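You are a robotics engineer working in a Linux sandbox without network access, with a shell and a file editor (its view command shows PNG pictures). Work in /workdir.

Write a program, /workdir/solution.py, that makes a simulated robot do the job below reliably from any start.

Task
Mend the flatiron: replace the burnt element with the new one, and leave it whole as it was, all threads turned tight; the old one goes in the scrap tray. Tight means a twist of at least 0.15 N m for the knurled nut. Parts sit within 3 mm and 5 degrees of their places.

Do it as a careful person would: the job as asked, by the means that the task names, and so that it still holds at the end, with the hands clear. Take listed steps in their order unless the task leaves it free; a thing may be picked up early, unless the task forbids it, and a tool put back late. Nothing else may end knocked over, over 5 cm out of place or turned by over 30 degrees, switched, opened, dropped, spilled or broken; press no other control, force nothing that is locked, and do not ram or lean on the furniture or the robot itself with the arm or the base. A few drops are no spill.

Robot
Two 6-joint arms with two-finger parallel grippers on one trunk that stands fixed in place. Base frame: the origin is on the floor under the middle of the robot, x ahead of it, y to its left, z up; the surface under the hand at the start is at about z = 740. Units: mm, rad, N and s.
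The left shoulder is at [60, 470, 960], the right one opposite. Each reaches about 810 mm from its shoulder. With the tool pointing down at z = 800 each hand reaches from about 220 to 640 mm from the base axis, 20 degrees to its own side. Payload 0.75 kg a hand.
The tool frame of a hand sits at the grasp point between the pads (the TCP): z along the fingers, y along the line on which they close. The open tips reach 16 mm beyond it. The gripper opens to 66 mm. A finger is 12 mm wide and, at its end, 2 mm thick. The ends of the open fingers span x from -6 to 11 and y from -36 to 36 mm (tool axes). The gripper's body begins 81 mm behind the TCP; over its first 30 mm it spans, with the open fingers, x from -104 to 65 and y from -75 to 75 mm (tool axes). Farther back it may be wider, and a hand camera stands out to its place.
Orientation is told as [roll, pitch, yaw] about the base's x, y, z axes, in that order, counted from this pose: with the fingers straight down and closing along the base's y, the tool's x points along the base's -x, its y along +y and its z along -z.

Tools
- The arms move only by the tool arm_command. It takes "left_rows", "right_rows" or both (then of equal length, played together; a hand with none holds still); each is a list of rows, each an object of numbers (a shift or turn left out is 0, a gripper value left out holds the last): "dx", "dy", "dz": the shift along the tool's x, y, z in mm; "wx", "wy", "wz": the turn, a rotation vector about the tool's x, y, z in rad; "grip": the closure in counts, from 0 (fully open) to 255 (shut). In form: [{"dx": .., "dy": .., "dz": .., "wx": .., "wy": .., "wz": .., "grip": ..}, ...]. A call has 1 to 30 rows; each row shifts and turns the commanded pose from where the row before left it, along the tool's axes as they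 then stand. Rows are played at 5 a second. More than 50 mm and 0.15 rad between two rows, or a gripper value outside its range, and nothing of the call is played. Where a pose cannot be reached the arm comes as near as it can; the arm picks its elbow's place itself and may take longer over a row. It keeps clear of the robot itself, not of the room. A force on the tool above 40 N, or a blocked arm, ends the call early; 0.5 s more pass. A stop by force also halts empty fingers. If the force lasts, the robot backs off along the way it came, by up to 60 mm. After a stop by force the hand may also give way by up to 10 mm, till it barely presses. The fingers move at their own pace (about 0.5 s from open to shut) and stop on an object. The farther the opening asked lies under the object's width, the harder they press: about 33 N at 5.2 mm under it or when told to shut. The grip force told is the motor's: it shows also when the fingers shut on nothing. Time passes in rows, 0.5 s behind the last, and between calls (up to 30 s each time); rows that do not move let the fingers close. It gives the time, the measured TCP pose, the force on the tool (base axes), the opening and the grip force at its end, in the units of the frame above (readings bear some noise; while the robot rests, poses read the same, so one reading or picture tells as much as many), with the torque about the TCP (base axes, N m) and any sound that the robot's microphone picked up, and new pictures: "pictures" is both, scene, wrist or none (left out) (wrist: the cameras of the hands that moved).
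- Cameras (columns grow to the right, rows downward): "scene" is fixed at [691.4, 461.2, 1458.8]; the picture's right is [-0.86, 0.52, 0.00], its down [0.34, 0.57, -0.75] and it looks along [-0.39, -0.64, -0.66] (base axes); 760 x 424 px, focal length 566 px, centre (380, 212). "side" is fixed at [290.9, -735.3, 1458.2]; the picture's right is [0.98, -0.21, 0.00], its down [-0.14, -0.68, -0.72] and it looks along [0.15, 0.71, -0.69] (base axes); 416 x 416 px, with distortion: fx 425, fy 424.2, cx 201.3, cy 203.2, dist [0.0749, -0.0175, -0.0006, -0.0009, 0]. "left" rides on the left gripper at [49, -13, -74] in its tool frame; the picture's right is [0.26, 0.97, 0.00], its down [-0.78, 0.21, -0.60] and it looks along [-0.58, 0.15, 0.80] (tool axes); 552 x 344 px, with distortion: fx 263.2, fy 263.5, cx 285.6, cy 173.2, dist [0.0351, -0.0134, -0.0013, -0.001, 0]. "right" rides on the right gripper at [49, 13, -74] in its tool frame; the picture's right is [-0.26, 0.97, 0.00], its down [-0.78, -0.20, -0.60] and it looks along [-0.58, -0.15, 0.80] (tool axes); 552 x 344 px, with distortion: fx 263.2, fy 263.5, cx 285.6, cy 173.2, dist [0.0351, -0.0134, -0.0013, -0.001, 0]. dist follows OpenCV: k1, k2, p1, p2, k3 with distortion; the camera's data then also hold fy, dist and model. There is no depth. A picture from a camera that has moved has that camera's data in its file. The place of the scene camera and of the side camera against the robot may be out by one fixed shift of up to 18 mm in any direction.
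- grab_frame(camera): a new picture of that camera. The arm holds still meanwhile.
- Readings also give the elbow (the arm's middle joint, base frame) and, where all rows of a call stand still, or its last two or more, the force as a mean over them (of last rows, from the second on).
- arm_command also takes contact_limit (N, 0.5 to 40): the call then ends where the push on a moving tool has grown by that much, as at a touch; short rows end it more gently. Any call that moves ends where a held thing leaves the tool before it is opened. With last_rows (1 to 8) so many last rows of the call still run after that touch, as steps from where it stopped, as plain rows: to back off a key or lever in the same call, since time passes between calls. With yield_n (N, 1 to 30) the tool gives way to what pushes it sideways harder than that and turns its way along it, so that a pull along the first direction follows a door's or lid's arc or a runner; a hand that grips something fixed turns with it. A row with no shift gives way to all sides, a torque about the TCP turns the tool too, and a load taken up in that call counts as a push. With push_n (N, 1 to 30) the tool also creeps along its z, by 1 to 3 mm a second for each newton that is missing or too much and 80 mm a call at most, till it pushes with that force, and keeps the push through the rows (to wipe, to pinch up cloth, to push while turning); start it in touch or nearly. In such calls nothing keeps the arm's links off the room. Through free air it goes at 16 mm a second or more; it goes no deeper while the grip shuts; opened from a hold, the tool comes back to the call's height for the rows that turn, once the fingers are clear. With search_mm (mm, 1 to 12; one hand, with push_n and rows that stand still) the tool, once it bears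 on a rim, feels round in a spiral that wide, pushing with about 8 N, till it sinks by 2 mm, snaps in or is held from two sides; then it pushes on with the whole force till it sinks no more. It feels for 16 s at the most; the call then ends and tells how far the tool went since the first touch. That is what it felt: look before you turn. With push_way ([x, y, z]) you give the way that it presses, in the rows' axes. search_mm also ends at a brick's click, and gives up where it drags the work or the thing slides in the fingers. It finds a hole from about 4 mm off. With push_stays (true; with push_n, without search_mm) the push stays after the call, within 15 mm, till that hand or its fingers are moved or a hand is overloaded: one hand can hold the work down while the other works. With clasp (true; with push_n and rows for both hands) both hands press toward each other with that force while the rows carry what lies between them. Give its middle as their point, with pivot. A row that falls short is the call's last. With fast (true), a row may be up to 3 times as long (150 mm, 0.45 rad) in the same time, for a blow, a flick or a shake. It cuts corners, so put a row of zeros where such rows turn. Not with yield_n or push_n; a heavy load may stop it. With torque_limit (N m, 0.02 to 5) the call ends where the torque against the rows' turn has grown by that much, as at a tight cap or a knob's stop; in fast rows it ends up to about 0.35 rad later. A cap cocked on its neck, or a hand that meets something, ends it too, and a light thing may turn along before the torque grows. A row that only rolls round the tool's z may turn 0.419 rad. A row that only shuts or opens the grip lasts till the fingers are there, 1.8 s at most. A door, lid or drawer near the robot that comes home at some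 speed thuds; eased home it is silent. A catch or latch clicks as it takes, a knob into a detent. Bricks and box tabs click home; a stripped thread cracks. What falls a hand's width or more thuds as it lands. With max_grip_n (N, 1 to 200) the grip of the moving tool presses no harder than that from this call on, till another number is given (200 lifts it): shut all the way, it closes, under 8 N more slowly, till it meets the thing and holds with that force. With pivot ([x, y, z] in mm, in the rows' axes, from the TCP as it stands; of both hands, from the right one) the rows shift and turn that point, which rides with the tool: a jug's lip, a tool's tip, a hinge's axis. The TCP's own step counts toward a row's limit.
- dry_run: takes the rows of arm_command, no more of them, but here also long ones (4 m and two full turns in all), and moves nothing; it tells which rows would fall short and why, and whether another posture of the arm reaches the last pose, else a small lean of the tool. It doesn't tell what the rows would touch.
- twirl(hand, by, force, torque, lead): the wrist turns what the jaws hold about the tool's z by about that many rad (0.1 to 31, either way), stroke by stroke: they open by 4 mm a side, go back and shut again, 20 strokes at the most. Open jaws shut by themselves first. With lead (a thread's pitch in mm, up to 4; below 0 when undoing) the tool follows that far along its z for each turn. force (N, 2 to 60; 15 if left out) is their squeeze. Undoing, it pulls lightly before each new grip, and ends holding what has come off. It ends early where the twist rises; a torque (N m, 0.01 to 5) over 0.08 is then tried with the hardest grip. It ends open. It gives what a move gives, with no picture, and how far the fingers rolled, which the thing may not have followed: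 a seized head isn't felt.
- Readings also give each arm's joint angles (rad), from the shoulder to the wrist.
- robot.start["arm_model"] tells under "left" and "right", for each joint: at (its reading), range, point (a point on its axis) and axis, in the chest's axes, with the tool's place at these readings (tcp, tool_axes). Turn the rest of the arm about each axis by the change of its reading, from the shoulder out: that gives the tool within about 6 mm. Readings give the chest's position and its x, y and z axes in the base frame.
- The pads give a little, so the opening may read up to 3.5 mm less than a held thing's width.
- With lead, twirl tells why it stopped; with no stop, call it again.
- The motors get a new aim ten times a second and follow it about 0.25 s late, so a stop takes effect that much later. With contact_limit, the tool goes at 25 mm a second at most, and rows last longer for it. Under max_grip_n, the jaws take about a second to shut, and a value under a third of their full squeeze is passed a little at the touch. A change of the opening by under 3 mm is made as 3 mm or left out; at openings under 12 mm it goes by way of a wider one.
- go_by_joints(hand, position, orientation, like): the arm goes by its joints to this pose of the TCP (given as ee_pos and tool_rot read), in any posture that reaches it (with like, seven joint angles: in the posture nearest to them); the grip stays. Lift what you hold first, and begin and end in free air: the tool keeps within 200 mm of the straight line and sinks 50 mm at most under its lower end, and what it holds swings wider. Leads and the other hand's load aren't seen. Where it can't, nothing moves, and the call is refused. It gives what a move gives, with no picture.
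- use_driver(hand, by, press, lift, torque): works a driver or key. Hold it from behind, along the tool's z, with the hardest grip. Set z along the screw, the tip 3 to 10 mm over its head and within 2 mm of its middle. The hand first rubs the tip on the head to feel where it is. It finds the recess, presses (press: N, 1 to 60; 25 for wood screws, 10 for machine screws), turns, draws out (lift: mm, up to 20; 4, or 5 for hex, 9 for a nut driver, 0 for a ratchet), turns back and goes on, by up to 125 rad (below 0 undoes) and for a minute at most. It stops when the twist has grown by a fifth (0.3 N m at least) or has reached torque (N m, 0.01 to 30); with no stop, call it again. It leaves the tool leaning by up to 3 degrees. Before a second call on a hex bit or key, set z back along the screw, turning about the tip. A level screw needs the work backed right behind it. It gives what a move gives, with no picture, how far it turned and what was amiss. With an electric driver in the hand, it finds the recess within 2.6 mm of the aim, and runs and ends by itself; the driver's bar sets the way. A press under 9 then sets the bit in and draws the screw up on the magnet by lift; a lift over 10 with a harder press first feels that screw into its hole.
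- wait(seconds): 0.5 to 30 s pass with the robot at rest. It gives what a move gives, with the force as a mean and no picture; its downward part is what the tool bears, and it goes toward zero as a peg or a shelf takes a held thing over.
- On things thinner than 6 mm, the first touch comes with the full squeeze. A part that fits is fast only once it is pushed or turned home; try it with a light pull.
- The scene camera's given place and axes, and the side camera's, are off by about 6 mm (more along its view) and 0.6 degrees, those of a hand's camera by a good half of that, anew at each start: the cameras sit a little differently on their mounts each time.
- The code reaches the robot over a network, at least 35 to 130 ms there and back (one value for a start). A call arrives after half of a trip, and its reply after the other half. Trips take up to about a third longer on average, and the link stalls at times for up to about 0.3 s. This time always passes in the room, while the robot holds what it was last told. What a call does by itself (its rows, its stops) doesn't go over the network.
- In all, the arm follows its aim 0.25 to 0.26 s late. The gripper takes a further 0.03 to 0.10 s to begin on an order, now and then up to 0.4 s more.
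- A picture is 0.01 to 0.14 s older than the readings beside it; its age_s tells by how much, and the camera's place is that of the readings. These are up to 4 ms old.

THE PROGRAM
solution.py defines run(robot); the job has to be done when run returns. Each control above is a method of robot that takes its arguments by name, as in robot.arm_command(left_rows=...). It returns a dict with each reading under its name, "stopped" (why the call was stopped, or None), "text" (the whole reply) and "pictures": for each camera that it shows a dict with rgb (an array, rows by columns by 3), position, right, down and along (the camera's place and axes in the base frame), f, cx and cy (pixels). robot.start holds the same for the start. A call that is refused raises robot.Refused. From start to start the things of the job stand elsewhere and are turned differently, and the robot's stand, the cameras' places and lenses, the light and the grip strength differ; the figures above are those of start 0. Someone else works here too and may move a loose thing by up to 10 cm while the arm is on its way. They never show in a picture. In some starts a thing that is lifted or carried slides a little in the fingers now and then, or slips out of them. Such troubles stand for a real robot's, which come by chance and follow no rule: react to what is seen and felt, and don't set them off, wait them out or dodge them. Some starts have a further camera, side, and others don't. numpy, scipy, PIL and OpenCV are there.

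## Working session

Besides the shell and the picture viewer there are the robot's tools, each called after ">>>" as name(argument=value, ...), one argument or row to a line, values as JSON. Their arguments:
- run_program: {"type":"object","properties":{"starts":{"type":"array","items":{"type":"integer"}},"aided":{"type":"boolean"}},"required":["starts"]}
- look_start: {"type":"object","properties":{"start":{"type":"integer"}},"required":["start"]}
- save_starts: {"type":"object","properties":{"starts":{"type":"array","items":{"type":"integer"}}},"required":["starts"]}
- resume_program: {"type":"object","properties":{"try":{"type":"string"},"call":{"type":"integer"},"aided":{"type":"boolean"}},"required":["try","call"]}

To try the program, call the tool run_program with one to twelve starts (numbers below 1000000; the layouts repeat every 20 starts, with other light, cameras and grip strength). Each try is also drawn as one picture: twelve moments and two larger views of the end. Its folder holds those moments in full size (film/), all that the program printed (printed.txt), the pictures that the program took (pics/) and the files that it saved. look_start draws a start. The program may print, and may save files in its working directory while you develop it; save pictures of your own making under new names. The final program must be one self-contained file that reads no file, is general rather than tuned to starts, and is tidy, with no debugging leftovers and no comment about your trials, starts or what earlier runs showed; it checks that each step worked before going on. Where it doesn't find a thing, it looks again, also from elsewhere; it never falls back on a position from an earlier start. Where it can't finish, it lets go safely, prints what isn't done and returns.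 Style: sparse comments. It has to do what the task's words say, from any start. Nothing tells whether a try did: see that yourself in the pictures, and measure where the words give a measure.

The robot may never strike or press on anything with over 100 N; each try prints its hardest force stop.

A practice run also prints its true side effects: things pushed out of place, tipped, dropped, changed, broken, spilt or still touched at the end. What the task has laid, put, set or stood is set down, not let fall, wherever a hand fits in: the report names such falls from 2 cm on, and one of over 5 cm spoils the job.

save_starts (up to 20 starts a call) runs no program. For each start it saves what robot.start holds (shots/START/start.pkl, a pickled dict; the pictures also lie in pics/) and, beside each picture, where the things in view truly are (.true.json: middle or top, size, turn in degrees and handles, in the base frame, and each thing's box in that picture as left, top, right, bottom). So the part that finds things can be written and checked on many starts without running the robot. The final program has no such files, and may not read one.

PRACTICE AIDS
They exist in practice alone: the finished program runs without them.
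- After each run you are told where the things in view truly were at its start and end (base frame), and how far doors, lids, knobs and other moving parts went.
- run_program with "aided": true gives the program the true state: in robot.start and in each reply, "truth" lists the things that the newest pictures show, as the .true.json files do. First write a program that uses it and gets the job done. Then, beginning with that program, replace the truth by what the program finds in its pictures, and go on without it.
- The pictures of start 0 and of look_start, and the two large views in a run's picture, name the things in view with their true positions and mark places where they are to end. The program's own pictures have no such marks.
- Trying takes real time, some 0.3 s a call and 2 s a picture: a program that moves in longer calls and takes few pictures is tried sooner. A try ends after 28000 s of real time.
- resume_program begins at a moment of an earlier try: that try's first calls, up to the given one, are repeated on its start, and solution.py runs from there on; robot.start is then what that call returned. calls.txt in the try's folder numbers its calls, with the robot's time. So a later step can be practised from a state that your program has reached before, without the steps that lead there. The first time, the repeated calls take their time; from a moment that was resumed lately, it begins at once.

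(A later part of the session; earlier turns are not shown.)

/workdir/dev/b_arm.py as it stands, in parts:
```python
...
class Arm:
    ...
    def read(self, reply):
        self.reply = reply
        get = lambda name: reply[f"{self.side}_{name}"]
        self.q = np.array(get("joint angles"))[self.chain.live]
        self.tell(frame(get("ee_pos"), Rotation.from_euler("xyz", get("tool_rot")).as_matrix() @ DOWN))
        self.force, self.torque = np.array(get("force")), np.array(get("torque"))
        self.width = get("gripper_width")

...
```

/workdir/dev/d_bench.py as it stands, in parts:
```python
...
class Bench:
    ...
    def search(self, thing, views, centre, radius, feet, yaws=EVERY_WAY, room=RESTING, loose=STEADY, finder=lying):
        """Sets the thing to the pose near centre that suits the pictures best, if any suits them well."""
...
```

```bash
cd /workdir; sed -n 290,560p dev/f_job.py; cat dev/g_run.py dev/full.py dev/devlog.py dev/lg.sh
```

```text
        middle = apply(self.sole.pose, (10, 0, 40))
        point = middle + unit(level(eye.shoulder - middle, 0)) * 20
        for side in (0.55, -0.55):
            poses = (eye.eased(self.viewpoint(eye, point, distance, eye.bearing(point) + side * eye.outward, 0.4))
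                     for distance in range(190, 400, 10))
            for pose in poses:
                pts = apply(pose, hand_points(66))
                if held.query(pts)[0].min() > 50 and self.sunk(pts, 20) < -20 and eye.reaches(pose):
                    eye.move(pose) if eye.pose[2, 3] < self.floor + 200 else self.travel(eye, pose)
                    if eye.width < 60:
                        eye.grip(66)
                    views.append(self.snap(eye))
                    break
        if not views:
            raise Trouble("the iron cannot be watched")
        return views

    def thread(self, arm, goal, marks):
        """Lines the load's holes up over the tips of the studs, which they meet at goal, and feels them in."""
        over = raised(goal, 5) @ inv(arm.hold)
        arm.settle(over, 1.2, 2.2, 3)
        arm.trim(over, apply(arm.hold, marks))
        low = raised(arm.pose, goal[2, 3] - 6.5 - arm.load.pose[2, 3])
        for step, stir in ((2, 0), (0.25, 2.5)):
            arm.move(low, step, False, stir)
            if arm.load.pose[2, 3] < goal[2, 3] - 3.5:
                return True
        return False

    def seat(self, arm, goal):
        """Lowers a part over both studs, watched by the other hand."""
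        thing, eye = arm.load, self.other(arm)
        foot, sleeve = self.seats[thing][2, 3], 8 * (thing is self.cover)
        place = lambda z, probe=(0, 0): self.sole.pose @ frame((*probe, z))
        self.travel(arm, place(STUD_TOP + 12) @ inv(arm.hold))
        for probe in PROBES:
            self.inspect(arm, self.watch(arm))
            if self.thread(arm, place(STUD_TOP - sleeve, probe), [(x, 0, sleeve) for x in STUDS]):
                arm.move(raised(arm.pose, -7), 3, free=False)
                self.inspect(arm, [self.snap(eye)])
                side, height = self.offset(thing)
                if side < 2.5 and foot + height < STUD_TOP - sleeve - 5:
                    break
            arm.move(raised(arm.pose, place(STUD_TOP + 10)[2, 3] - thing.pose[2, 3]), 5)
        else:
            raise Trouble(f"the {thing.name} will not go over the studs")
        arm.move(place(foot - 4) @ inv(arm.hold), 5, free=False)
        self.release(arm)
        thing.pose = place(foot)
        views = [self.snap(arm), self.snap(eye)]
        free = {thing: spread(2, 4, 2, 1), **({} if thing is self.cover else {self.sole: STANDING})}
        seen = self.refit(views, free, (STEADY, 3))
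        side, height = self.offset(thing)
        if not seen or side > 6 or height > 3.5:
            raise Slip(f"the {thing.name} does not lie on its seat")
        self.fitted.add(thing)
        self.restack(thing if thing is self.cover else self.sole)

    def put_on(self, arm, goal):
        """Sets a nut over the tip of its stud."""
        nut, seat = arm.load, inv(self.sole.pose) @ goal
        place = lambda z, probe=(0, 0): self.sole.pose @ shifted(seat, (*probe, z - seat[2, 3]))
        for probe in PROBES:
            self.travel(arm, place(STUD_TOP + 30) @ inv(arm.hold))
            self.inspect(arm)
            self.check_iron(arm)
            arm.move(place(STUD_TOP + 12, probe) @ inv(arm.hold), 6)
            if self.thread(arm, place(STUD_TOP, probe), [(0, 0, 0)]):
                arm.move(raised(arm.pose, -4), 2, free=False)
                self.feel(arm)
                self.release(arm)
                self.fitted.add(nut)
                self.undone[nut] = THREAD
                return
        raise Trouble(f"the {nut.name} will not go over its stud")

    def recover(self):
        """Puts down what a hand still holds and draws the hands back."""
        for arm in self.arms:
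            thing = arm.load if arm.width > 6 else None
            if thing in self.fitted and thing not in self.nuts:
                arm.move(self.sole.pose @ self.seats[thing] @ inv(arm.hold), 5, free=False)
            elif thing and thing not in self.fitted:
                here = inv(self.board.pose) @ thing.pose
                for spot in self.bays(thing, [(*here[:2, 3], yaw_of(here)), (0, 68, 0)])[:1]:
                    self.travel(arm, arm.eased(raised(spot, 20) @ inv(arm.hold)))
                    arm.move(arm.eased(raised(spot, -4) @ inv(arm.hold)), 4, free=False)
            if arm.load or arm.pose[2, 3] < self.floor + CRUISE - 10:
                self.release(arm)

    def transfer(self, thing, goals, put):
        """Takes a thing from wherever it is to one of goals()."""
        nearest = min(self.arms, key=lambda arm: np.linalg.norm(arm.shoulder - thing.pose[:3, 3]))
        self.locate(thing, self.plan(thing, goals())[1] or nearest)
        ends = goals()
        stops = self.route(thing, ends)[1]
        _, arm, G, goal = self.plan(thing, stops)
        if arm is None:
            raise Trouble(f"neither arm can handle the {thing.name} where it lies")
        self.approach(arm, thing, G)
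        self.clasp(arm, thing)
        self.lift(arm)
        if stops is ends:
            return put(arm, goal)
        self.set_down(arm, goal)
        self.transfer(thing, goals, put)

    # -------- threads

    def nut_place(self, nut):
        return raised(self.sole.pose @ self.seats[nut], np.clip(self.undone[nut], 0, THREAD))

    def over_nut(self, nut):
        """Brings an upright hand round a nut on its stud, and gives the arm and its grasp."""
        nut.pose = self.nut_place(nut)
        ways = [(5 * pitch + self.strain(arm, nut, heading), arm, grasp(BY_KNURL, heading, pitch))
                for pitch in (0, 0.03, 0.06) for arm in self.arms for heading in LENGTHWISE]
        for _, arm, G in sorted(ways, key=lambda way: way[0]):
            if all(arm.reaches(nut.pose @ G @ flat(0, 0, 0, side * STROKE / 2)) for side in (-1, 1)):
                self.locate(self.cover, arm)
                self.travel(arm, backed(self.nut_place(nut) @ G, 45))
                arm.grip(BY_KNURL.opening)
                self.check_iron(arm)
                for distance in (22, 6):
                    arm.move(backed(self.nut_place(nut) @ G, distance), 8)
                return arm, G
        raise Trouble(f"neither arm reaches the {nut.name}")

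    def centre(self, arm, nut, G):
        goal = self.nut_place(nut) @ G
        miss = (arm.pose - goal)[:3, 3]
        if np.hypot(*miss[:2]) > 1.8 or abs(miss[2]) > 2.5 or apart(arm.pose, goal)[1] > 0.25:
            arm.grip(30)
            arm.settle(goal, 0.8, 1.3, 3)
            arm.relax()

    def turn(self, arm, nut, rows):
        arm.send(rows)
        self.feel(arm, nut)
        return arm.torque[2]

    def strokes(self, arm, nut, G, way, width):
        """Turns the nut by about half a turn, way 1 doing it up, and gives the twist that it ends with."""
        self.centre(arm, nut, G)
        rows = []
        for back, turn in ((0.5, 1), (1, 1), (1, 1), (1, 0.5)):
            rows += [jaws(28)] + arm.roll(-way * back * STROKE) + [jaws(width)] + arm.roll(way * turn * STROKE)
        torque = way * self.turn(arm, nut, rows)
        self.undone[nut] -= way * 0.5
        return torque

    def pull_tight(self, arm, nut, G):
        """One slow stroke with the hardest grip; tells whether the twist rose far enough."""
        self.centre(arm, nut, G)
        arm.send([jaws(30)] + arm.roll(-0.45) + [{}, jaws(0), {}])
        tight = any(self.turn(arm, nut, arm.roll(0.11) + [{}, {}]) > TIGHT for _ in range(7))
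        arm.grip(30)
        arm.settle(self.nut_place(nut) @ G, 0.8, 1.3, 3)
        arm.relax()
        return tight

    def comes_off(self, arm, nut):
        """Tries a light pull; a nut that is still on its thread is let go again."""
        nut.pose = self.nut_place(nut)
        self.clasp(arm, nut)
        low = arm.pose
        for height in (10, 13):
            arm.move(raised(low, height), 4, free=False)
            if arm.force[2] < -8:
                break
            if arm.pose[2, 3] - low[2, 3] > 7.5:
                return True
        arm.move(low, 5, free=False)
        arm.load = None
        arm.grip(30)
        return False

    def unscrew(self, nut):
        """Undoes a nut till it comes off, and lays it aside."""
        if nut not in self.screwed:
            return self.transfer(nut, lambda: self.bays(nut, POCKETS), self.set_down)
        arm, G = self.over_nut(nut)
        for extra in range(1, 6):
            while self.undone[nut] < THREAD + extra - 0.5:
                self.strokes(arm, nut, G, -1, 14 if self.undone[nut] < 0.5 else 17)
            if self.comes_off(arm, nut):
                self.screwed.remove(nut)
                self.lift(arm)
                spots = self.bays(nut, POCKETS, arm)
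                if not spots:
                    raise Slip(f"there is no room for the {nut.name} within reach")
                return self.set_down(arm, min(spots, key=lambda T: apart(T, nut.pose) @ np.r_[1, 100]))
        raise Trouble(f"the {nut.name} does not come off")

    def screw(self, nut):
        """Puts a nut on its stud and turns it till it is tight."""
        if nut not in self.fitted:
            seat = lambda yaw: self.sole.pose @ self.seats[nut] @ flat(0, 0, 0, yaw)
            self.transfer(nut, lambda: [seat(yaw) for yaw in ROUND[::3]], self.put_on)
        arm, G = self.over_nut(nut)
        while self.undone[nut] > -6:
            snug = self.strokes(arm, nut, G, 1, 17) > SNUG or self.undone[nut] < -1
            if snug and self.pull_tight(arm, nut, G):
                self.screwed.add(nut)
                self.undone[nut] = 0
                return self.release(arm)
        raise Trouble(f"the {nut.name} does not turn tight")

    # -------- the steps

    def find(self):
        for aside, distance in (((0, 0), 320), ((50, -50), 370), ((-40, 60), 370)):
            try:
                self.survey(aside, distance)
                break
            except Trouble as trouble:
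                print(f"{trouble}; looking again from elsewhere")
        else:
            raise Trouble("the iron and its board were not found")
        self.restack(self.cover)
        for thing in (self.new, self.tray):
            if thing.pose is None:
                self.locate(thing, self.arms[0])
        self.share_lane()

    def fit(self, part):
        self.transfer(part, lambda: [self.sole.pose @ self.seats[part]], self.seat)

    def park(self, part):
        self.transfer(part, partial(self.places, part), self.set_down)

    def scrap(self):
        """Puts the burnt element in the tray, or beside the iron while the plate lies in the tray."""
        if self.in_tray(self.plate.pose):
            self.park(self.old)
        elif not self.in_tray(self.old.pose):
            self.transfer(self.old, self.tray_bays, self.set_down)

    def stand_clear(self):
        for arm in self.arms:
            self.travel(arm, arm.rest)

    def steps(self):
        return [("find the things", self.find),
                *((f"unscrew the {nut.name}", partial(self.unscrew, nut)) for nut in self.nuts),
                ("take off the cover", partial(self.park, self.cover)),
                ("take off the pressure plate", partial(self.park, self.plate)),
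                ("take out the burnt element", self.scrap),
                ("fit the new element", partial(self.fit, self.new)),
                ("put back the pressure plate", partial(self.fit, self.plate)),
                ("put back the cover", partial(self.fit, self.cover)),
                ("leave the burnt element in the scrap tray", self.scrap),
                *((f"tighten the {nut.name}", partial(self.screw, nut)) for nut in self.nuts),
                ("draw the hands back", self.stand_clear)]

    def persist(self, step):
        """Does a step, and begins it again after a slip."""
        for _ in range(7):
            try:
                return step()
            except Slip as slip:
                print(f"{slip}; trying again")
                with contextlib.suppress(Slip):
                    self.recover()
        raise Trouble("a step went wrong again and again")

    def give_up(self):
        """Lets go of everything as gently as can still be done."""
        for step in (self.recover, *(partial(arm.grip, 45) for arm in self.arms), self.stand_clear):
                step()


def run(robot):
    job = Job(robot)
    steps = job.steps()
    for k, (_, step) in enumerate(steps):
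        try:
            job.persist(step)
        except Exception as trouble:
            job.give_up()
            print(f"Gave up: {trouble}. Not done: {'; '.join(text for text, _ in steps[k:])}.")
            return
    print("The flatiron is mended.")
def run(robot): play(Job(Counted(robot)))


# ---- dev only
import pickle,time,os,traceback
np.set_printoptions(precision=2,suppress=True,linewidth=190)
LOGF=open('log.txt','w'); LOG=[]; T0=time.time(); CALLS=[0]; LAST=[{}]
def say(*a): print(*a,file=LOGF,flush=True)
def pose6(T): return np.r_[T[:3,3],Rotation.from_matrix(T[:3,:3]).as_euler('xyz',degrees=True)] if T is not None else None
def truth(d,name): return [(x.get('centre'),x.get('yaw'),x.get('tilt')) for x in d.get('truth',[]) if x['name']==name]
def show(A,tag=''):
    e=A.pose[:3,3]-A.goal[:3,3]
    say(f'#{CALLS[0]} {time.time()-T0:.0f}s t={A.reply["t"]}',tag,A.side[0],'p',A.pose[:3,3].round(1),'e',e.round(1),np.degrees(rotvec(A.pose@inv(A.goal))).round(1),'F',A.force,'T',A.torque,'w',A.width,A.reply[A.side+'_grip_force'],A.reply['stopped'] or '', A.reply.get('sound') or '')
class Counted:
    def __init__(s,r): s.r=r; s.start=r.start; s.Refused=r.Refused
    def __getattr__(s,k):
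        f=getattr(s.r,k)
        def g(*a,**kw): CALLS[0]+=1; LAST[0]=f(*a,**kw); return LAST[0]
        return g
_send=Arm.send
def send(self,rows,**o):
    try: _send(self,rows,**o)
    finally: show(self,f'{len(rows)}r')
Arm.send=send
_snap=Bench.snap
def snap(self,arm):
    before=arm.pose; v=_snap(self,arm); v.n=CALLS[0]; os.makedirs('v',exist_ok=True)
    pickle.dump(dict(side=arm.side,pic=dict(rgb=v.rgb,f=v.focal[0],fy=v.focal[1],cx=v.centre[0]+.5,cy=v.centre[1]+.5,dist=v.dist),hands={a.side:(a.q,a.width,a.load and a.load.name,a.hold) for a in self.arms},truth=LAST[0].get('truth'),cal={a.side:(a.errors,a.expected,a.told_mount) for a in self.arms},poses={t.name:t.pose for t in self.scene+[self.board]}),open(f'v/{v.n:04d}.pkl','wb'))
    say(f'#{v.n} snap',arm.side,twist(arm.pose,before)[:3].round(1)); return v
Bench.snap=snap
_search=Bench.search
def search(self,thing,views,*a,**k):
    t=time.time(); old=thing.pose; ok=_search(self,thing,views,*a,**k)
    say('  search',thing.name,[v.n for v in views][-4:],ok,pose6(thing.pose),round(thing.score,2),'moved',None if old is None else twist(thing.pose,old)[:3].round(1),f'{time.time()-t:.1f}s'); return ok
Bench.search=search
def checkpoint(job,name):
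    rs=[(x,x.robot) for x in [job,*job.arms]]
    for x,r in rs: x.robot=None
    st={k:v for k,v in job.__dict__.items()}
    def plain(o): return {k:(v.__dict__ if isinstance(v,Chain) else v.name if isinstance(v,Thing) else v) for k,v in o.__dict__.items() if k not in('shape','robot','reply')}
    pickle.dump(dict(calls=CALLS[0],arms=[plain(a) for a in job.arms],things={t.name:plain(t) for t in job.scene+[job.board]},job=dict(fitted=[t.name for t in job.fitted],screwed=[t.name for t in job.screwed],undone={t.name:v for t,v in job.undone.items()},parking={t.name:v for t,v in job.parking.items()})),open(f'ck_{name}.pkl','wb'))
    for x,r in rs: x.robot=r
    say(f'==== checkpoint {name} at call {CALLS[0]}, {time.time()-T0:.0f}s')
def restore(cls,robot,path):
    now=robot.start; robot.start=pickle.load(open('/workdir/shots/1/start.pkl','rb')); job=cls(robot); robot.start=now
    ck=pickle.load(open(path,'rb')); CALLS[0]=ck['calls']
    things={t.name:t for t in [job.board,job.tray,job.sole,job.old,job.new,job.plate,job.cover,*job.nuts]}
    for n,d in ck['things'].items(): things[n].__dict__.update(d)
    if 'job' in ck:
        d=ck['job']; job.fitted={things[n] for n in d['fitted']}; job.screwed={things[n] for n in d['screwed']}; job.undone={things[n]:v for n,v in d['undone'].items()}; job.parking={things[n]:v for n,v in d.get('parking',{}).items()}
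    for a,d in zip(job.arms,ck['arms']):
        for k,v in d.items():
            if k in('chain','real'): c=copy.copy(a.chain); c.__dict__=dict(v); v=c
            if k=='load' and v: v=things[v]
            setattr(a,k,v)
        a.read(now)
    return job
def showcal(job):
    for a in job.arms: say('  cal',a.errors*([57.3]*6+([1]*3+[57.3]*3)*2))
def rel(job,t): return pose6(inv(job.sole.pose)@t.pose) if job.sole.pose is not None else pose6(t.pose)
def tr():
    return ' '.join(f"{x['name'][:9]}{x.get('centre')}{x.get('yaw')}/{x.get('tilt')}" for x in LAST[0].get('truth',[]) if x['name'] in('new element','pressure plate','iron cover','knurled nut','burnt element','sole plate')).replace('.0','').replace(', ',',')
def wrapm(name,after):
    f=getattr(Job,name)
    def g(self,*a,**k):
        t=time.time(); r=f(self,*a,**k); say('  '+name,*after(self,r,*a),f'{time.time()-t:.1f}s'); return r
    setattr(Job,name,g)
if 'Job' in globals():
    wrapm('refit',lambda J,r,views,free,*a:([v.n for v in views],r,*[f'{t.name} {t.score:.2f}/{t.seen:.0f} {pose6(t.pose) if t is J.sole else rel(J,t)}' for t in free],tr()))
    wrapm('plan',lambda J,r,t,g:(t.name,round(r[0],2),r[1] and r[1].side,r[1] and pose6(r[2])[3:].round(),r[1] and pose6(r[3])[[0,1,2,5]].round()))
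    wrapm('offset',lambda J,r,t:(t.name,np.round(r,2)))
    _trim=Arm.trim
    def trim(s,goal,marks,*a):
        _trim(s,goal,marks,*a); say('  trim',(apply(s.pose,marks)-apply(goal,marks)).round(2).tolist())
    Arm.trim=trim
    wrapm('strokes',lambda J,r,a,n,*_:(round(r,2),'undone',round(J.undone[n],2),'lag6',np.degrees(a.q-a.order)[5].round(1),[(x['centre'],x.get('yaw')) for x in LAST[0].get('truth',[]) if x['name']=='knurled nut']))
    wrapm('pull_tight',lambda J,r,*a:(r,)); wrapm('thread',lambda J,r,*a:(r,)); wrapm('comes_off',lambda J,r,*a:(r,))
    for n in('approach','clasp','lift','release','set_down','watch','recover'): wrapm(n,lambda J,r,*a:())
JF=open('joints.txt','w')
_follow=Arm.follow
def follow(s,path,free=True):
    q0,o0=s.q.copy(),s.order.copy()
    try: _follow(s,path,free)
    finally: print(CALLS[0],int(s.side=='right'),int(free),{'pressure plate':5,'cover':2.5}.get(s.load and s.load.name,0),*np.r_[q0,o0,path[-1],s.order,s.q,s.force,s.torque].round(5),file=JF,flush=True)
Arm.follow=follow
def play(J,first=0,last=99):
    try:
        for k,(text,step) in enumerate(J.steps()):
            if first<=k<=last:
                say('==== step',k,text); J.persist(step); checkpoint(J,str(k))
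        print('done')
    except Exception as e: say(traceback.format_exc()); print('failed at',k,text,repr(e))
#!/bin/sh
# compact log view: lg.sh run from to
sed -n "/$2/,/${3:-NEVER}/p" /workdir/runs/$1/log.txt | sed -E 's/ (new eleme|iron cove|knurled n|burnt ele|sole plat|pressure )\[.*([0-9.]+s)$//; s/  +/ /g; s/\[ /[/g; s/ \]/]/g' | grep -v "snap\|^ plan\|^ offset" | cut -c1-${W:-150}
```

```bash
cd /workdir; ls runs | tail -14; for s in 256 255 249 240 259 226; do echo == $s; cat runs/027_start$s/printed.txt | head -12; done; W=170 dev/lg.sh 027_start256 "step 11" | head -60
```

```text
026_start226
026_start234
027_start226
027_start240
027_start242
027_start243
027_start245
027_start247
027_start249
027_start252
027_start254
027_start255
027_start256
027_start259
== 256
the right arm cannot reach [409.   4. 860.]; trying again
failed at 11 tighten the rear nut Trouble('neither arm can handle the rear nut where it lies')
== 255
the right arm cannot reach [408.   1. 874.]; trying again
done
== 249
the rear nut is not properly between the fingers; trying again
the rear nut is not properly between the fingers; trying again
done
== 240
the cover has shifted in the hand; trying again
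the cover has moved; trying again
the burnt element is not properly between the fingers; trying again
done
== 259
done
== 226
done
==== step 11 tighten the rear nut
#482 4171s t=1066.0 2r r p [409.2 -153.5 881.7] e [-0.5 -0.4 -1.] [-0. -0. 0.1] F [1.1 0.6 -2.1] T [0.07 -0.09 0.] w 39.7 0.1 
#483 4176s t=1069.8 16r r p [333.4 -185.3 882.5] e [-0.2 -0.5 -0.2] [-0.1 -0.2 -0.2] F [3. 3.9 -0.8] T [-0.01 0.1 0.03] w 39.7 0.1 
#484 4178s t=1070.8 1r r p [333.3 -185.4 882.4] e [-0.3 -0.6 -0.3] [-0.1 -0.2 -0.2] F [2.9 4. -1.4] T [-0.09 0.08 0.] w 65.5 0.1 
#486 4184s t=1074.3 14r r p [346.3 -211.3 882.6] e [0.7 -0.5 -0.1] [0.2 0.1 -0.1] F [4. 3.1 -1.3] T [-0.1 0.05 0.] w 65.5 0.0 
 search rear nut [485, 487] True [360. -189.82 753.17 0.02 -0.02 -90.39] 0.52 moved [1.4 -0.8 0.4] 0.5s
#488 4188s t=1076.9 5r r p [360.4 -190.7 880.2] e [0.1 -1.5 -2.5] [-0.4 0.1 0.2] F [-2.4 -2.9 0.3] T [0.07 -0.05 -0.02] w 65.5 0.1 
#489 4189s t=1078.1 3r r p [362.5 -188. 818.9] e [2.2 1.2 1.2] [-0.2 -0.1 0.1] F [0.2 0.4 2.1] T [-0.02 0.13 -0.02] w 65.5 0.0 
#490 4191s t=1079.1 1r r p [362.2 -187.7 818.8] e [1.9 1.4 1.1] [-0.1 0.1 -0.] F [0.5 0.7 1.8] T [-0.09 0.06 0.01] w 31.5 0.1 
 refit [491] True rear nut 0.75/40 [112.35 -48.86 2.36 0.02 -0.02 -0.69]
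#492 4193s t=1080.2 2r r p [360.1 -189.2 798.7] e [-0.3 0.4 0.1] [-0.1 0.1 0.2] F [-0.5 0.3 1.1] T [-0.1 0.06 0.06] w 31.5 0.1 
#493 4195s t=1081.5 4r r p [360.1 -189.6 779.3] e [-0.3 -0. 0.6] [0. -0.1 -0.] F [0.4 0.2 1.3] T [-0.09 0.12 -0.01] w 31.5 0.1 
#494 4196s t=1082.5 2r r p [359.8 -189.7 772.4] e [-0.6 -0. -0.3] [0. -0.1 -0.] F [-0.2 1.1 0.8] T [-0.05 0.12 0.] w 31.5 0.1 
 approach 10.3s
#495 4199s t=1083.5 1r r p [359.9 -189.7 772.2] e [-0.5 -0. -0.5] [0.1 -0.2 -0.] F [-0.6 0. 6.9] T [-0.04 0.19 -0.03] w 20.6 33.0 
 clasp 3.7s
#496 4204s t=1085.0 5r r p [360.9 -188.7 798.2] e [1. 1. 1.1] [0. -0.2 0.1] F [0. -0.1 -2.9] T [0.1 -0.06 0.01] w 20.6 33.0 
 refit [497] True rear nut 0.83/34 [110.06 -47.09 24.38 0.22 0.4 -0.57]
 lift 5.7s
#498 4210s t=1087.2 6r r p [360.5 -188.7 887.2] e [-0.4 0. -1.1] [-0. 0. 0.1] F [0.3 0.2 -3.4] T [0.07 -0.08 0.01] w 20.6 32.7 
#499 4216s t=1090.4 13r r p [383.7 -94.2 890.2] e [-0.8 -0.2 1.9] [-0.1 -0.1 -0.1] F [-3.9 -3.8 -0.6] T [-0.04 -0.06 0.] w 20.6 33.0 
#500 4223s t=1093.6 13r r p [409.4 1.3 891.6] e [1.3 0.6 3.3] [0.2 -0.3 0.1] F [-4.4 -7.2 -1.5] T [0.07 -0.01 0.05] w 20.6 33.2 
#501 4226s t=1094.8 3r r p [408.5 1.3 860.9] e [0.4 0.6 2.1] [0.5 -0.1 -0.] F [-5.3 -7.3 -1.3] T [0.08 -0.07 0.05] w 20.6 33.0 
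 refit [502] True rear nut 0.71/35 [-77.38 0.35 86.91 -0.47 -0.38 -135.18]
 refit [503] True cover 0.76/142 [-2.93 -0.12 10.85 0.03 0. -0.79]
#504 4232s t=1097.0 5r r p [411.3 4.4 843.6] e [2.1 0.3 1.8] [0.3 0.1 -0.1] F [-3.6 -5.1 -0.7] T [-0.1 0.07 0.03] w 20.6 32.8 
#505 4234s t=1098.0 2r r p [408.6 4.4 831.4] e [-0.6 0.2 -3.4] [0. -0.1 -0.] F [3.6 5.4 -2.4] T [0.05 0.08 0.01] w 20.6 33.3 
#506 4236s t=1098.9 2r r p [408. 3.5 832.9] e [-1.2 -0.7 -1.8] [-0.2 0.2 -0.] F [0.8 1.5 -3.1] T [0.11 -0.01 -0.01] w 20.6 33.5 
#507 4238s t=1099.9 2r r p [408.9 4.7 839.1] e [-0.3 0.5 4.3] [0. -0.2 -0.1] F [3.4 5.1 -1.] T [0.04 0.07 -0.02] w 20.6 32.9 
#508 4240s t=1100.8 2r r p [409.1 4.2 837.6] e [-0.1 0. 2.8] [0. -0.1 -0.1] F [7.1 10.6 -0.4] T [-0.06 0.08 -0.01] w 20.6 32.6 
 trim [[-0.1, 0.04, 2.84]]
#509 4247s t=1103.3 9r r p [411.4 5.3 826.8] e [2.3 1.1 3.5] [0.3 -0.5 -0.1] F [2.6 3.5 9.] T [-0.19 0.1 0.01] w 20.6 32.9 
#510 4273s t=1107.7 19r r p [411.9 4.5 826.7] e [2.8 0.3 3.4] [0.3 -0.2 -0.3] F [2.4 3.4 10.9] T [-0.2 0.16 0.01] w 20.6 33.2 
 thread False 41.3s
#511 4278s t=1109.3 5r r p [411.4 4.7 884.9] e [-0.4 0.3 2.6] [0.1 -0.1 -0.1] F [7.5 9.6 -0.9] T [-0.08 0.11 0.] w 20.6 33.4 
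#512 4280s t=1110.3 2r r p [408.3 2.3 883.5] e [-0.9 -1.8 1.3] [-0.2 0. -0.1] F [-5.5 -7.4 -0.7] T [0.03 -0.02 -0.01] w 20.6 32.7 
#513 4283s t=1111.5 2r r p [408.4 2.9 890.2] e [0.2 0.6 0.2] [0.2 -0.2 0.] F [5.6 7.8 -0.5] T [-0.06 -0.01 -0.01] w 20.6 33.2 
#514 4289s t=1114.7 13r r p [471. -27.3 887.7] e [0.8 1.1 -2.3] [0. 0.1 -0.] F [7.9 8.6 -0.8] T [-0.12 0.05 0.] w 20.6 32.9 
#515 4295s t=1117.8 13r r p [532.7 -57.5 887.3] e [0.5 1.4 -2.7] [-0.1 -0.1 -0.1] F [-7.6 -5.5 -1.7] T [-0.03 -0.04 -0.02] w 20.6 32.2 
#516 4299s t=1119.6 6r r p [533.4 -58.4 797.3] e [1.2 0.5 1.4] [-0. 0.1 0.2] F [-5.6 -5.5 1.1] T [-0.07 0.07 -0.01] w 20.6 33.2 
#517 4303s t=1121.9 8r r p [532.3 -58.7 773.2] e [0.2 0.3 1.4] [0.2 -0.2 0.2] F [-2.3 -2.4 1.2] T [-0.01 0.1 -0.01] w 20.6 33.4 
#518 4305s t=1122.8 1r r p [530.9 -59.6 771.3] e [-1.2 -0.7 -0.6] [-0.2 0. 0.] F [-4.4 -4.1 0.7] T [-0.04 0.12 -0.03] w 31.5 0.1 
#519 4309s t=1124.4 5r r p [523.7 -66. 814.6] e [-0. -0.5 -0.7] [-0.2 0.1 -0.] F [8.1 6.9 -2.1] T [0.08 -0.05 -0.04] w 31.5 0.0 
 release 5.4s
 recover 28.2s
#520 4315s t=1127.7 3r r p [523. -66.5 881.1] e [-0.7 -0.5 -1.7] [-0. -0. -0.] F [1.2 1.2 -2.4] T [0.05 -0.09 -0.04] w 31.5 0.0 
#521 4319s t=1130.5 11r r p [500.4 -50.3 883.5] e [1.3 0.7 0.8] [-0. 0. 0.1] F [2.3 2.8 0.8] T [-0.03 0.1 -0.02] w 31.5 0.0 
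#522 4320s t=1131.5 1r r p [500. -50.6 880.2] e [0.9 0.4 -2.5] [-0.2 -0. -0.] F [4.5 4.1 0.5] T [-0.07 0.12 -0.01] w 65.5 0.1 
#524 4326s t=1135.0 14r r p [520.2 -90.9 884.7] e [0.1 -2. 1.9] [0.1 -0.1 -0.4] F [-6.5 -4.8 0.3] T [0.07 -0.11 0.] w 65.5 0.0 
 search rear nut [523, 525] True [537.56 -53.61 750.84 9.28 8.16 -89.26] 0.7 moved [0.2 1. -0.1] 0.5s
Traceback (most recent call last):
 File "solution.py", line 1695, in play
 say('==== step',k,text); J.persist(step); checkpoint(J,str(k))
 ~~~~~~~~~^^^^^^
 File "solution.py", line 1595, in persist
 return step()
 File "solution.py", line 1534, in screw
 self.transfer(nut, lambda: [seat(yaw) for yaw in ROUND[::3]], self.put_on)
 ~~~~~~~~~~~~~^^^^^^^^^^^^^^^^^^^^^^^^^^^^^^^^^^^^^^^^^^^^^^^^^^^^^^^^^^^^^
 File "solution.py", line 1434, in transfer
```

```bash
cd /workdir; grep -n "recover\|==== step" runs/027_start249/log.txt | head -30; W=170 dev/lg.sh 027_start249 "step 2" | grep -B22 -A3 "recover" | head -70
```

```text
1:==== step 0 find the things
101:==== step 1 unscrew the front nut
166:==== step 2 unscrew the rear nut
241:==== step 3 take off the cover
285:==== step 4 take off the pressure plate
334:==== step 5 take out the burnt element
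382:==== step 6 fit the new element
446:==== step 7 put back the pressure plate
512:==== step 8 put back the cover
578:==== step 9 leave the burnt element in the scrap tray
638:==== step 10 tighten the front nut
775:==== step 11 tighten the rear nut
881:  recover 6.0s
919:  recover 5.6s
957:==== step 12 draw the hands back
#553 4979s t=1268.8 30r l p [408.9 55.9 815.3] e [-0.8 -0.5 -1.2] [-0. -0.1 0.3] F [-0.5 1.1 0.4] T [-0.17 -0.04 0.] w 19.6 21.6 
 strokes 0.0 undone 1.5 lag6 0.5 [([411.0, -101.0, 802.0], -162.0), ([410.0, 54.0, 803.0], -115.0)] 50.5s
#554 5031s t=1278.8 30r l p [408.6 55.7 815.5] e [-1.1 -0.7 -1.] [-0. -0.1 0.3] F [-1.5 1.3 -0.6] T [-0.08 -0.01 -0.02] w 20.6 25.1 
 strokes -0.02 undone 1.0 lag6 0.6 [([411.0, -101.0, 802.0], -162.0), ([409.0, 54.0, 802.0], 55.0)] 52.0s
#555 5084s t=1289.9 30r l p [408.6 56.3 814.7] e [-1.1 -0.1 -1.8] [0. -0.1 0.3] F [-0.3 1.1 -0.4] T [-0.04 0.09 0.06] w 20.6 32.3 
 strokes 0.06 undone 0.5 lag6 0.5 [([411.0, -101.0, 802.0], -162.0), ([410.0, 54.0, 802.0], -142.0)] 52.4s
#556 5133s t=1300.6 30r l p [411.1 62. 814.7] e [1.4 5.6 -1.8] [0.7 0.3 1.9] F [-3. 5.1 1.] T [0.23 0.01 0.18] w 18.7 13.7 
 strokes 0.18 undone 0.0 lag6 1.6 [([409.0, -103.0, 802.0], -164.0), ([412.0, 52.0, 802.0], 162.0)] 49.7s
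#557 5137s t=1301.6 1r l p [408.9 57.9 814.4] e [-0.9 1.5 -2.1] [0.2 0.1 -0.1] F [-1.1 1.7 -0.3] T [0.12 0.04 0.] w 29.8 0.1 
#558 5139s t=1302.6 2r l p [412.3 53.6 815.5] e [2.6 -2.8 2.5] [-0.4 -0.5 -0.] F [-4.4 4.9 0.6] T [0.1 0.03 0.02] w 29.8 0.0 
#559 5140s t=1303.6 2r l p [410.6 55.6 813.2] e [0.9 -0.8 0.2] [-0. -0.1 -0.] F [4.5 -6.2 -2.] T [0. -0.03 0.01] w 29.8 0.0 
#560 5141s t=1304.6 2r l p [409.1 57.4 811.5] e [-0.7 1. -1.5] [0.1 0. -0.] F [5.9 -6.8 -1.9] T [0.11 0.06 -0.02] w 29.8 0.0 
#561 5142s t=1305.4 1r l p [408.6 57.7 812.1] e [-1.2 1.3 -0.9] [0.2 0.2 -0.] F [-1.7 3. -0.9] T [-0.07 -0.08 0.] w 29.8 0.0 
#562 5150s t=1307.7 6r l p [409.7 57.9 812.3] e [-0.1 1.5 -0.7] [0.3 0.1 26.] F [0.4 1.8 -0.7] T [0.06 -0.2 0.02] w 20.2 32.8 
#563 5158s t=1308.9 3r l p [409.8 59.1 812.5] e [0. 2.7 -0.4] [0.5 0.1 20.1] F [-1.3 2.3 2.3] T [-0.01 -0.09 0.02] w 19.4 32.7 
#564 5165s t=1310.1 3r l p [410.3 60. 812.4] e [0.6 3.6 -0.6] [0.5 0.2 14.6] F [2.5 -1.8 4.1] T [0.13 0.09 0.16] w 19.0 33.4 
#565 5174s t=1311.2 3r l p [410.6 60.7 812.6] e [0.9 4.3 -0.4] [0.4 0.4 9.3] F [-0.3 1.8 2.9] T [0.01 -0.05 0.24] w 18.8 33.2 
#566 5182s t=1312.4 3r l p [411.3 61.6 812.2] e [1.6 5.2 -0.8] [0.7 0.3 2.5] F [-3.2 4.5 6.3] T [0.01 -0.14 0.24] w 18.4 33.1 
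#567 5190s t=1313.6 3r l p [412.4 63.1 812.3] e [2.7 6.7 -0.7] [0.7 0.3 -5.9] F [-0.4 4.9 0.6] T [-0.1 -0.08 -0.18] w 17.0 33.0 
#568 5193s t=1314.6 1r l p [408.2 59.2 812.2] e [-1.6 2.8 -0.8] [0.8 0.3 -5.9] F [-2.4 1.8 0.8] T [0.07 0.06 0.01] w 40.0 0.1 
#569 5196s t=1316.2 5r l p [408.5 58.1 858.1] e [0.1 -0.4 0.9] [0.2 0.3 0.1] F [0.5 -0.3 -3.4] T [-0.06 -0.08 0.01] w 40.0 0.0 
 release 6.0s
 recover 6.0s
#570 5197s t=1317.2 2r l p [408.5 58.2 883.9] e [0. 0. 1.6] [0. -0. 0.] F [1.2 -1.7 -2.1] T [-0.05 -0.1 0.] w 40.0 0.0 
#571 5202s t=1320.8 15r l p [354.3 -16.3 895.9] e [-0. -0.5 -1.3] [-0.1 0.1 -0.1] F [-5. 8. -1.5] T [-0.06 -0.06 -0.01] w 40.0 0.1 
#572 5204s t=1322.2 1r l p [354.2 -15. 897.1] e [-0.2 0.8 -0.2] [0.4 0.1 -0.1] F [-2.4 6.7 -0.7] T [-0.08 0.03 -0.02] w 66.0 0.0 
--
#582 5225s t=1334.9 1r l p [411.3 54.3 813.4] e [-0.7 0.7 -5.6] [0.2 -0.1 -0.2] F [3.6 -2.8 0.9] T [0.06 0.07 0.03] w 29.0 0.0 
#583 5226s t=1335.9 2r l p [410.4 54.7 813.6] e [-1.6 1.1 0.6] [0.2 0.1 -0.1] F [-4.7 6.6 1.2] T [-0.1 -0.11 0.01] w 29.0 0.0 
#584 5228s t=1336.9 2r l p [413.1 51.8 813.6] e [1.1 -1.8 0.6] [-0.3 -0.4 -0.1] F [-5.4 5.7 0.8] T [0.06 0. 0.01] w 29.0 0.0 
#585 5229s t=1337.8 2r l p [410.3 55.4 809.1] e [-1.7 1.8 -3.8] [0.4 0.1 -0.2] F [1.8 -2.1 -1.2] T [-0.1 -0.03 0.01] w 29.0 0.1 
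#586 5230s t=1338.6 1r l p [410.1 55.6 809.1] e [-1.9 2. -3.8] [0.5 0.2 -0.1] F [0.6 -2.4 -0.2] T [0.07 0.05 -0.02] w 29.0 0.0 
#587 5284s t=1348.8 30r l p [411.5 61.2 808.7] e [-0.5 7.6 -4.3] [1.2 0.6 1.5] F [-5.5 7.1 3.3] T [-0.11 -0.07 0.17] w 18.7 14.3 
 strokes 0.17 undone -0.5 lag6 1.5 [([410.0, -104.0, 802.0], -164.0), ([412.0, 51.0, 802.0], 160.0)] 60.4s
#588 5292s t=1349.8 1r l p [409.3 57.5 808.7] e [-2.8 3.9 -4.3] [0.7 0.5 -0.3] F [-0.9 1.4 0.1] T [0.12 0.02 -0.04] w 29.8 0.0 
#589 5294s t=1350.9 2r l p [413.2 50.8 815.] e [1.2 -2.8 2.1] [-0.5 -0.5 0.1] F [1.3 -1.5 -0.7] T [0.09 0.08 0.01] w 29.8 0.0 
#590 5296s t=1351.9 2r l p [408.9 55.6 809.1] e [-3.1 2. -3.8] [0.3 0.4 -0.4] F [3.7 -4.8 -0.5] T [0.07 0.06 -0.01] w 29.8 0.0 
#591 5297s t=1352.9 2r l p [410.1 56.1 812.1] e [-1.9 2.5 -0.9] [0.9 0.3 -0.] F [-0.3 1.5 -1.2] T [0.02 0.07 0.01] w 29.8 0.1 
#592 5298s t=1353.7 1r l p [410.1 56.1 812.1] e [-1.9 2.5 -0.9] [0.8 0.3 -0.] F [1.3 -1.3 -0.3] T [0.03 -0.02 0.] w 29.8 0.0 
#593 5305s t=1356.0 6r l p [410.2 56.2 812.2] e [-1.8 2.6 -0.8] [0.8 0.1 25.7] F [0.1 0.4 -0.3] T [0.05 -0.15 -0.03] w 20.2 33.2 
#594 5313s t=1357.2 3r l p [410.5 57.2 812.2] e [-1.5 3.6 -0.8] [1. 0.2 20.4] F [0.2 0.8 1.5] T [0.01 -0.1 0.13] w 19.7 32.8 
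#595 5321s t=1358.4 3r l p [411. 58.4 812.1] e [-1. 4.8 -0.9] [1.2 0.4 14.1] F [-1. 3. 3.1] T [-0.02 -0.13 0.11] w 19.0 33.2 
#596 5328s t=1359.6 3r l p [411.1 59.3 812.1] e [-1. 5.7 -0.9] [1.2 0.4 8.9] F [-1.1 2.6 4.5] T [0.05 -0.11 0.21] w 18.8 32.8 
#597 5336s t=1360.7 3r l p [411.7 60.3 811.9] e [-0.4 6.7 -1.1] [1.4 0.5 2.5] F [-3.6 4.2 5.5] T [0. -0.01 0.25] w 18.4 33.1 
#598 5344s t=1361.9 3r l p [412.4 61.3 812.1] e [0.4 7.7 -0.9] [1.3 0.7 -4.4] F [-2.6 5.6 4.7] T [0.01 -0.16 0.1] w 17.8 33.1 
#599 5351s t=1363.1 3r l p [413.7 62.5 811.9] e [1.7 8.9 -1.1] [1.5 0.5 -11.8] F [-2. 5.6 0.] T [0.08 0.05 -0.07] w 15.8 33.0 
#600 5354s t=1364.1 1r l p [409.4 54.1 811.9] e [-2.6 0.5 -1.] [0.6 -0. -12.4] F [3.9 -4.2 -1.1] T [0.12 0.03 -0.03] w 39.8 0.1 
#601 5356s t=1365.7 5r l p [408.9 54.5 856.4] e [-0.5 0.9 -0.5] [0.2 0.4 0.1] F [0.6 -1.2 -2.6] T [-0.05 -0.12 0.] w 39.8 0.1 
 release 5.6s
 recover 5.6s
#602 5358s t=1366.7 2r l p [408.7 54.7 883.4] e [-0.2 0.2 1.] [0. -0. 0.] F [0.7 -0.3 -3.2] T [-0.08 -0.11 -0.02] w 39.8 0.1 
#603 5363s t=1370.5 16r l p [352.8 -19.9 899.] e [-1.8 -1.5 1.8] [-0.2 -0. -0.4] F [-5.3 9. -0.9] T [-0.08 -0.05 -0.02] w 39.8 0.0 
#604 5364s t=1371.9 1r l p [352.3 -19.4 900.6] e [-2.3 -1. 3.3] [-0.1 0.1 -0.5] F [-2.7 5.2 -0.7] T [-0.02 -0.02 0.03] w 65.9 0.0 
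```

```bash
cd /workdir; cat > tmp/tq.py <<'E'
import re,glob
for f in sorted(glob.glob('runs/02[5-7]_start*/log.txt')):
    L=open(f).read().split('\n'); on=False; seq=[]; st=[]
    out=[]
    for l in L:
        if '==== step' in l and 'tighten' in l: on=True; out.append('\n  '+l[10:33]); st=[]
        if not on: continue
        m=re.search(r' (\d+)r \w p .* e \[(.*?)\] .*T \[(.*?)\] w (\S+) (\S+)',l)
        if m:
            n=int(m.group(1)); T=[float(x) for x in m.group(3).split()]; e=[float(x) for x in m.group(2).split()]
            if n==3 and float(m.group(5))>25 and abs(e[2])<4 and 'undone' in ''.join(st): seq.append(f'{T[2]:.2f}/{m.group(4)}')
        if l.startswith('  strokes'): st.append('undone'); out.append(l.split()[1]); seq=[]; last=l.split()[3]
        if l.startswith('  pull_tight') or l.startswith('  recover'): out.append(f'<u{last} '+' '.join(seq)+' '+l.split()[1][:5]+'>'); seq=[]
    if out: print(f[5:17],' '.join(out))
E
python3 tmp/tq.py
```

```text
025_start203 
  10 tighten the front nu 0.0 0.01 0.02 0.03 0.02 0.03 -0.03 0.06 0.0 0.05 -0.02 0.09 0.16 <u-0.5 0.11/19.4 0.28/19.4 True> 
  11 tighten the rear nut 0.01 -0.01 0.0 -0.02 -0.03 0.0 0.01 0.05 0.04 -0.02 0.05 0.15 <u0.0 0.35/19.7 True>
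026_start221 
  10 tighten the front nu 0.04 0.03 0.02 0.0 0.05 0.02 0.05 0.03 0.03 0.02 0.05 0.09 0.23 <u-0.5 0.20/19.2 0.25/19.2 0.33/19.2 True> 
  11 tighten the rear nut 0.05 0.05 0.04 0.04 0.03 0.04 0.05 0.06 0.0 0.06 0.02 0.03 0.07 0.13 <u-1.0 0.28/19.2 True>
026_start224 
  10 tighten the front nu 0.05 0.02 0.04 0.01 0.07 -0.02 0.02 -0.01 0.02 0.01 0.03 0.23 <u0.0 0.18/19.2 0.28/19.4 True> 
  11 tighten the rear nut 0.0 0.04 0.02 0.05 0.06 0.06 0.01 0.06 0.05 0.05 0.07 0.13 <u0.0 0.12/20.8 0.14/20.8 0.23/20.8 0.28/20.8 True>
027_start226 
  10 tighten the front nu 0.01 0.02 0.04 0.03 -0.01 0.03 -0.02 0.0 0.02 -0.02 0.02 0.14 <u0.0 0.27/19.4 0.31/19.4 True> 
  11 tighten the rear nut 0.01 0.03 0.02 0.05 -0.02 0.02 -0.01 0.01 -0.05 -0.02 0.02 0.25 <u0.0 0.31/19.4 True>
027_start240 
  10 tighten the front nu 0.04 -0.01 -0.01 -0.01 0.02 0.01 0.02 0.01 0.01 0.0 0.02 0.15 <u0.0 0.31/19.4 True> 
  11 tighten the rear nut 0.03 0.02 0.01 0.03 0.01 0.01 0.03 0.02 0.06 0.06 0.15 <u0.5 0.23/20.9 0.18/20.9 0.11/20.3 0.00/19.7 0.21/19.4 0.31/19.4 True>
027_start242 
  10 tighten the front nu 0.05 0.03 -0.01 0.03 0.04 0.01 0.0 0.05 0.01 0.08 0.09 0.11 0.23 <u-0.5 0.14/19.2 0.33/19.2 True> 
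  11 tighten the rear nut 0.02 0.0 0.0 0.02 0.01 0.03 0.03 0.0 0.06 0.04 0.3 <u0.5 0.09/20.7 -0.08/20.0 0.08/19.2 0.32/19.2 True>
027_start249 
  10 tighten the front nu 0.01 0.01 0.06 0.02 0.01 0.03 0.03 0.03 0.01 0.06 0.06 0.16 <u0.0 0.26/20.5 0.04/19.7 0.10/19.1 0.25/18.8 0.18/18.4 0.40/18.5 True> 
  11 tighten the rear nut 0.03 0.03 0.02 0.05 0.03 0.01 0.03 -0.01 0.0 -0.02 0.06 0.18 <u0.0 0.02/19.4 0.16/19.0 0.24/18.8 0.24/18.4 -0.18/17.0 6.0s> 0.17 <u-0.5 0.13/19.7 0.11/19.0 0.21/18.8 0.25/18.4 0.10/17.8 -0.07/15.8 5.6s> 0.1 0.09 <u-1.5 0.23/20.8 0.18/20.6 0.08/20.2 0.06/19.4 0.28/19.4 True>
027_start255 
  10 tighten the front nu 0.03 0.08 0.02 0.02 0.03 0.07 0.05 0.01 0.04 0.03 0.05 0.01 0.03 0.14 <u-1.0 0.14/19.4 0.23/19.3 0.40/19.4 True> 
  11 tighten the rear nut <u-1.0  26.8s> 0.03 0.04 0.05 0.02 0.04 0.0 0.03 0.05 0.03 0.0 0.06 0.21 <u0.0 0.03/19.6 0.21/19.3 0.22/19.3 0.30/19.3 True>
027_start256 
  10 tighten the front nu 0.04 0.02 0.08 0.0 0.04 0.01 0.04 0.01 0.0 0.0 0.03 0.1 0.14 <u-0.5 0.29/20.6 True> 
  11 tighten the rear nut <u-0.5  28.2s>
027_start259 
  10 tighten the front nu 0.01 -0.01 0.03 0.04 0.0 0.06 0.03 0.04 0.0 0.03 0.05 0.14 <u0.0 0.16/20.8 0.23/20.8 0.22/20.8 0.15/20.5 -0.05/19.8 0.13/19.5 0.27/19.2 False> 0.13 <u-0.5 0.40/19.5 True> 
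  11 tighten the rear nut 0.02 0.02 0.04 0.0 0.02 0.03 0.03 0.05 0.03 -0.02 0.01 0.24 <u0.0 0.02/20.0 0.14/19.5 0.28/19.2 True>
```

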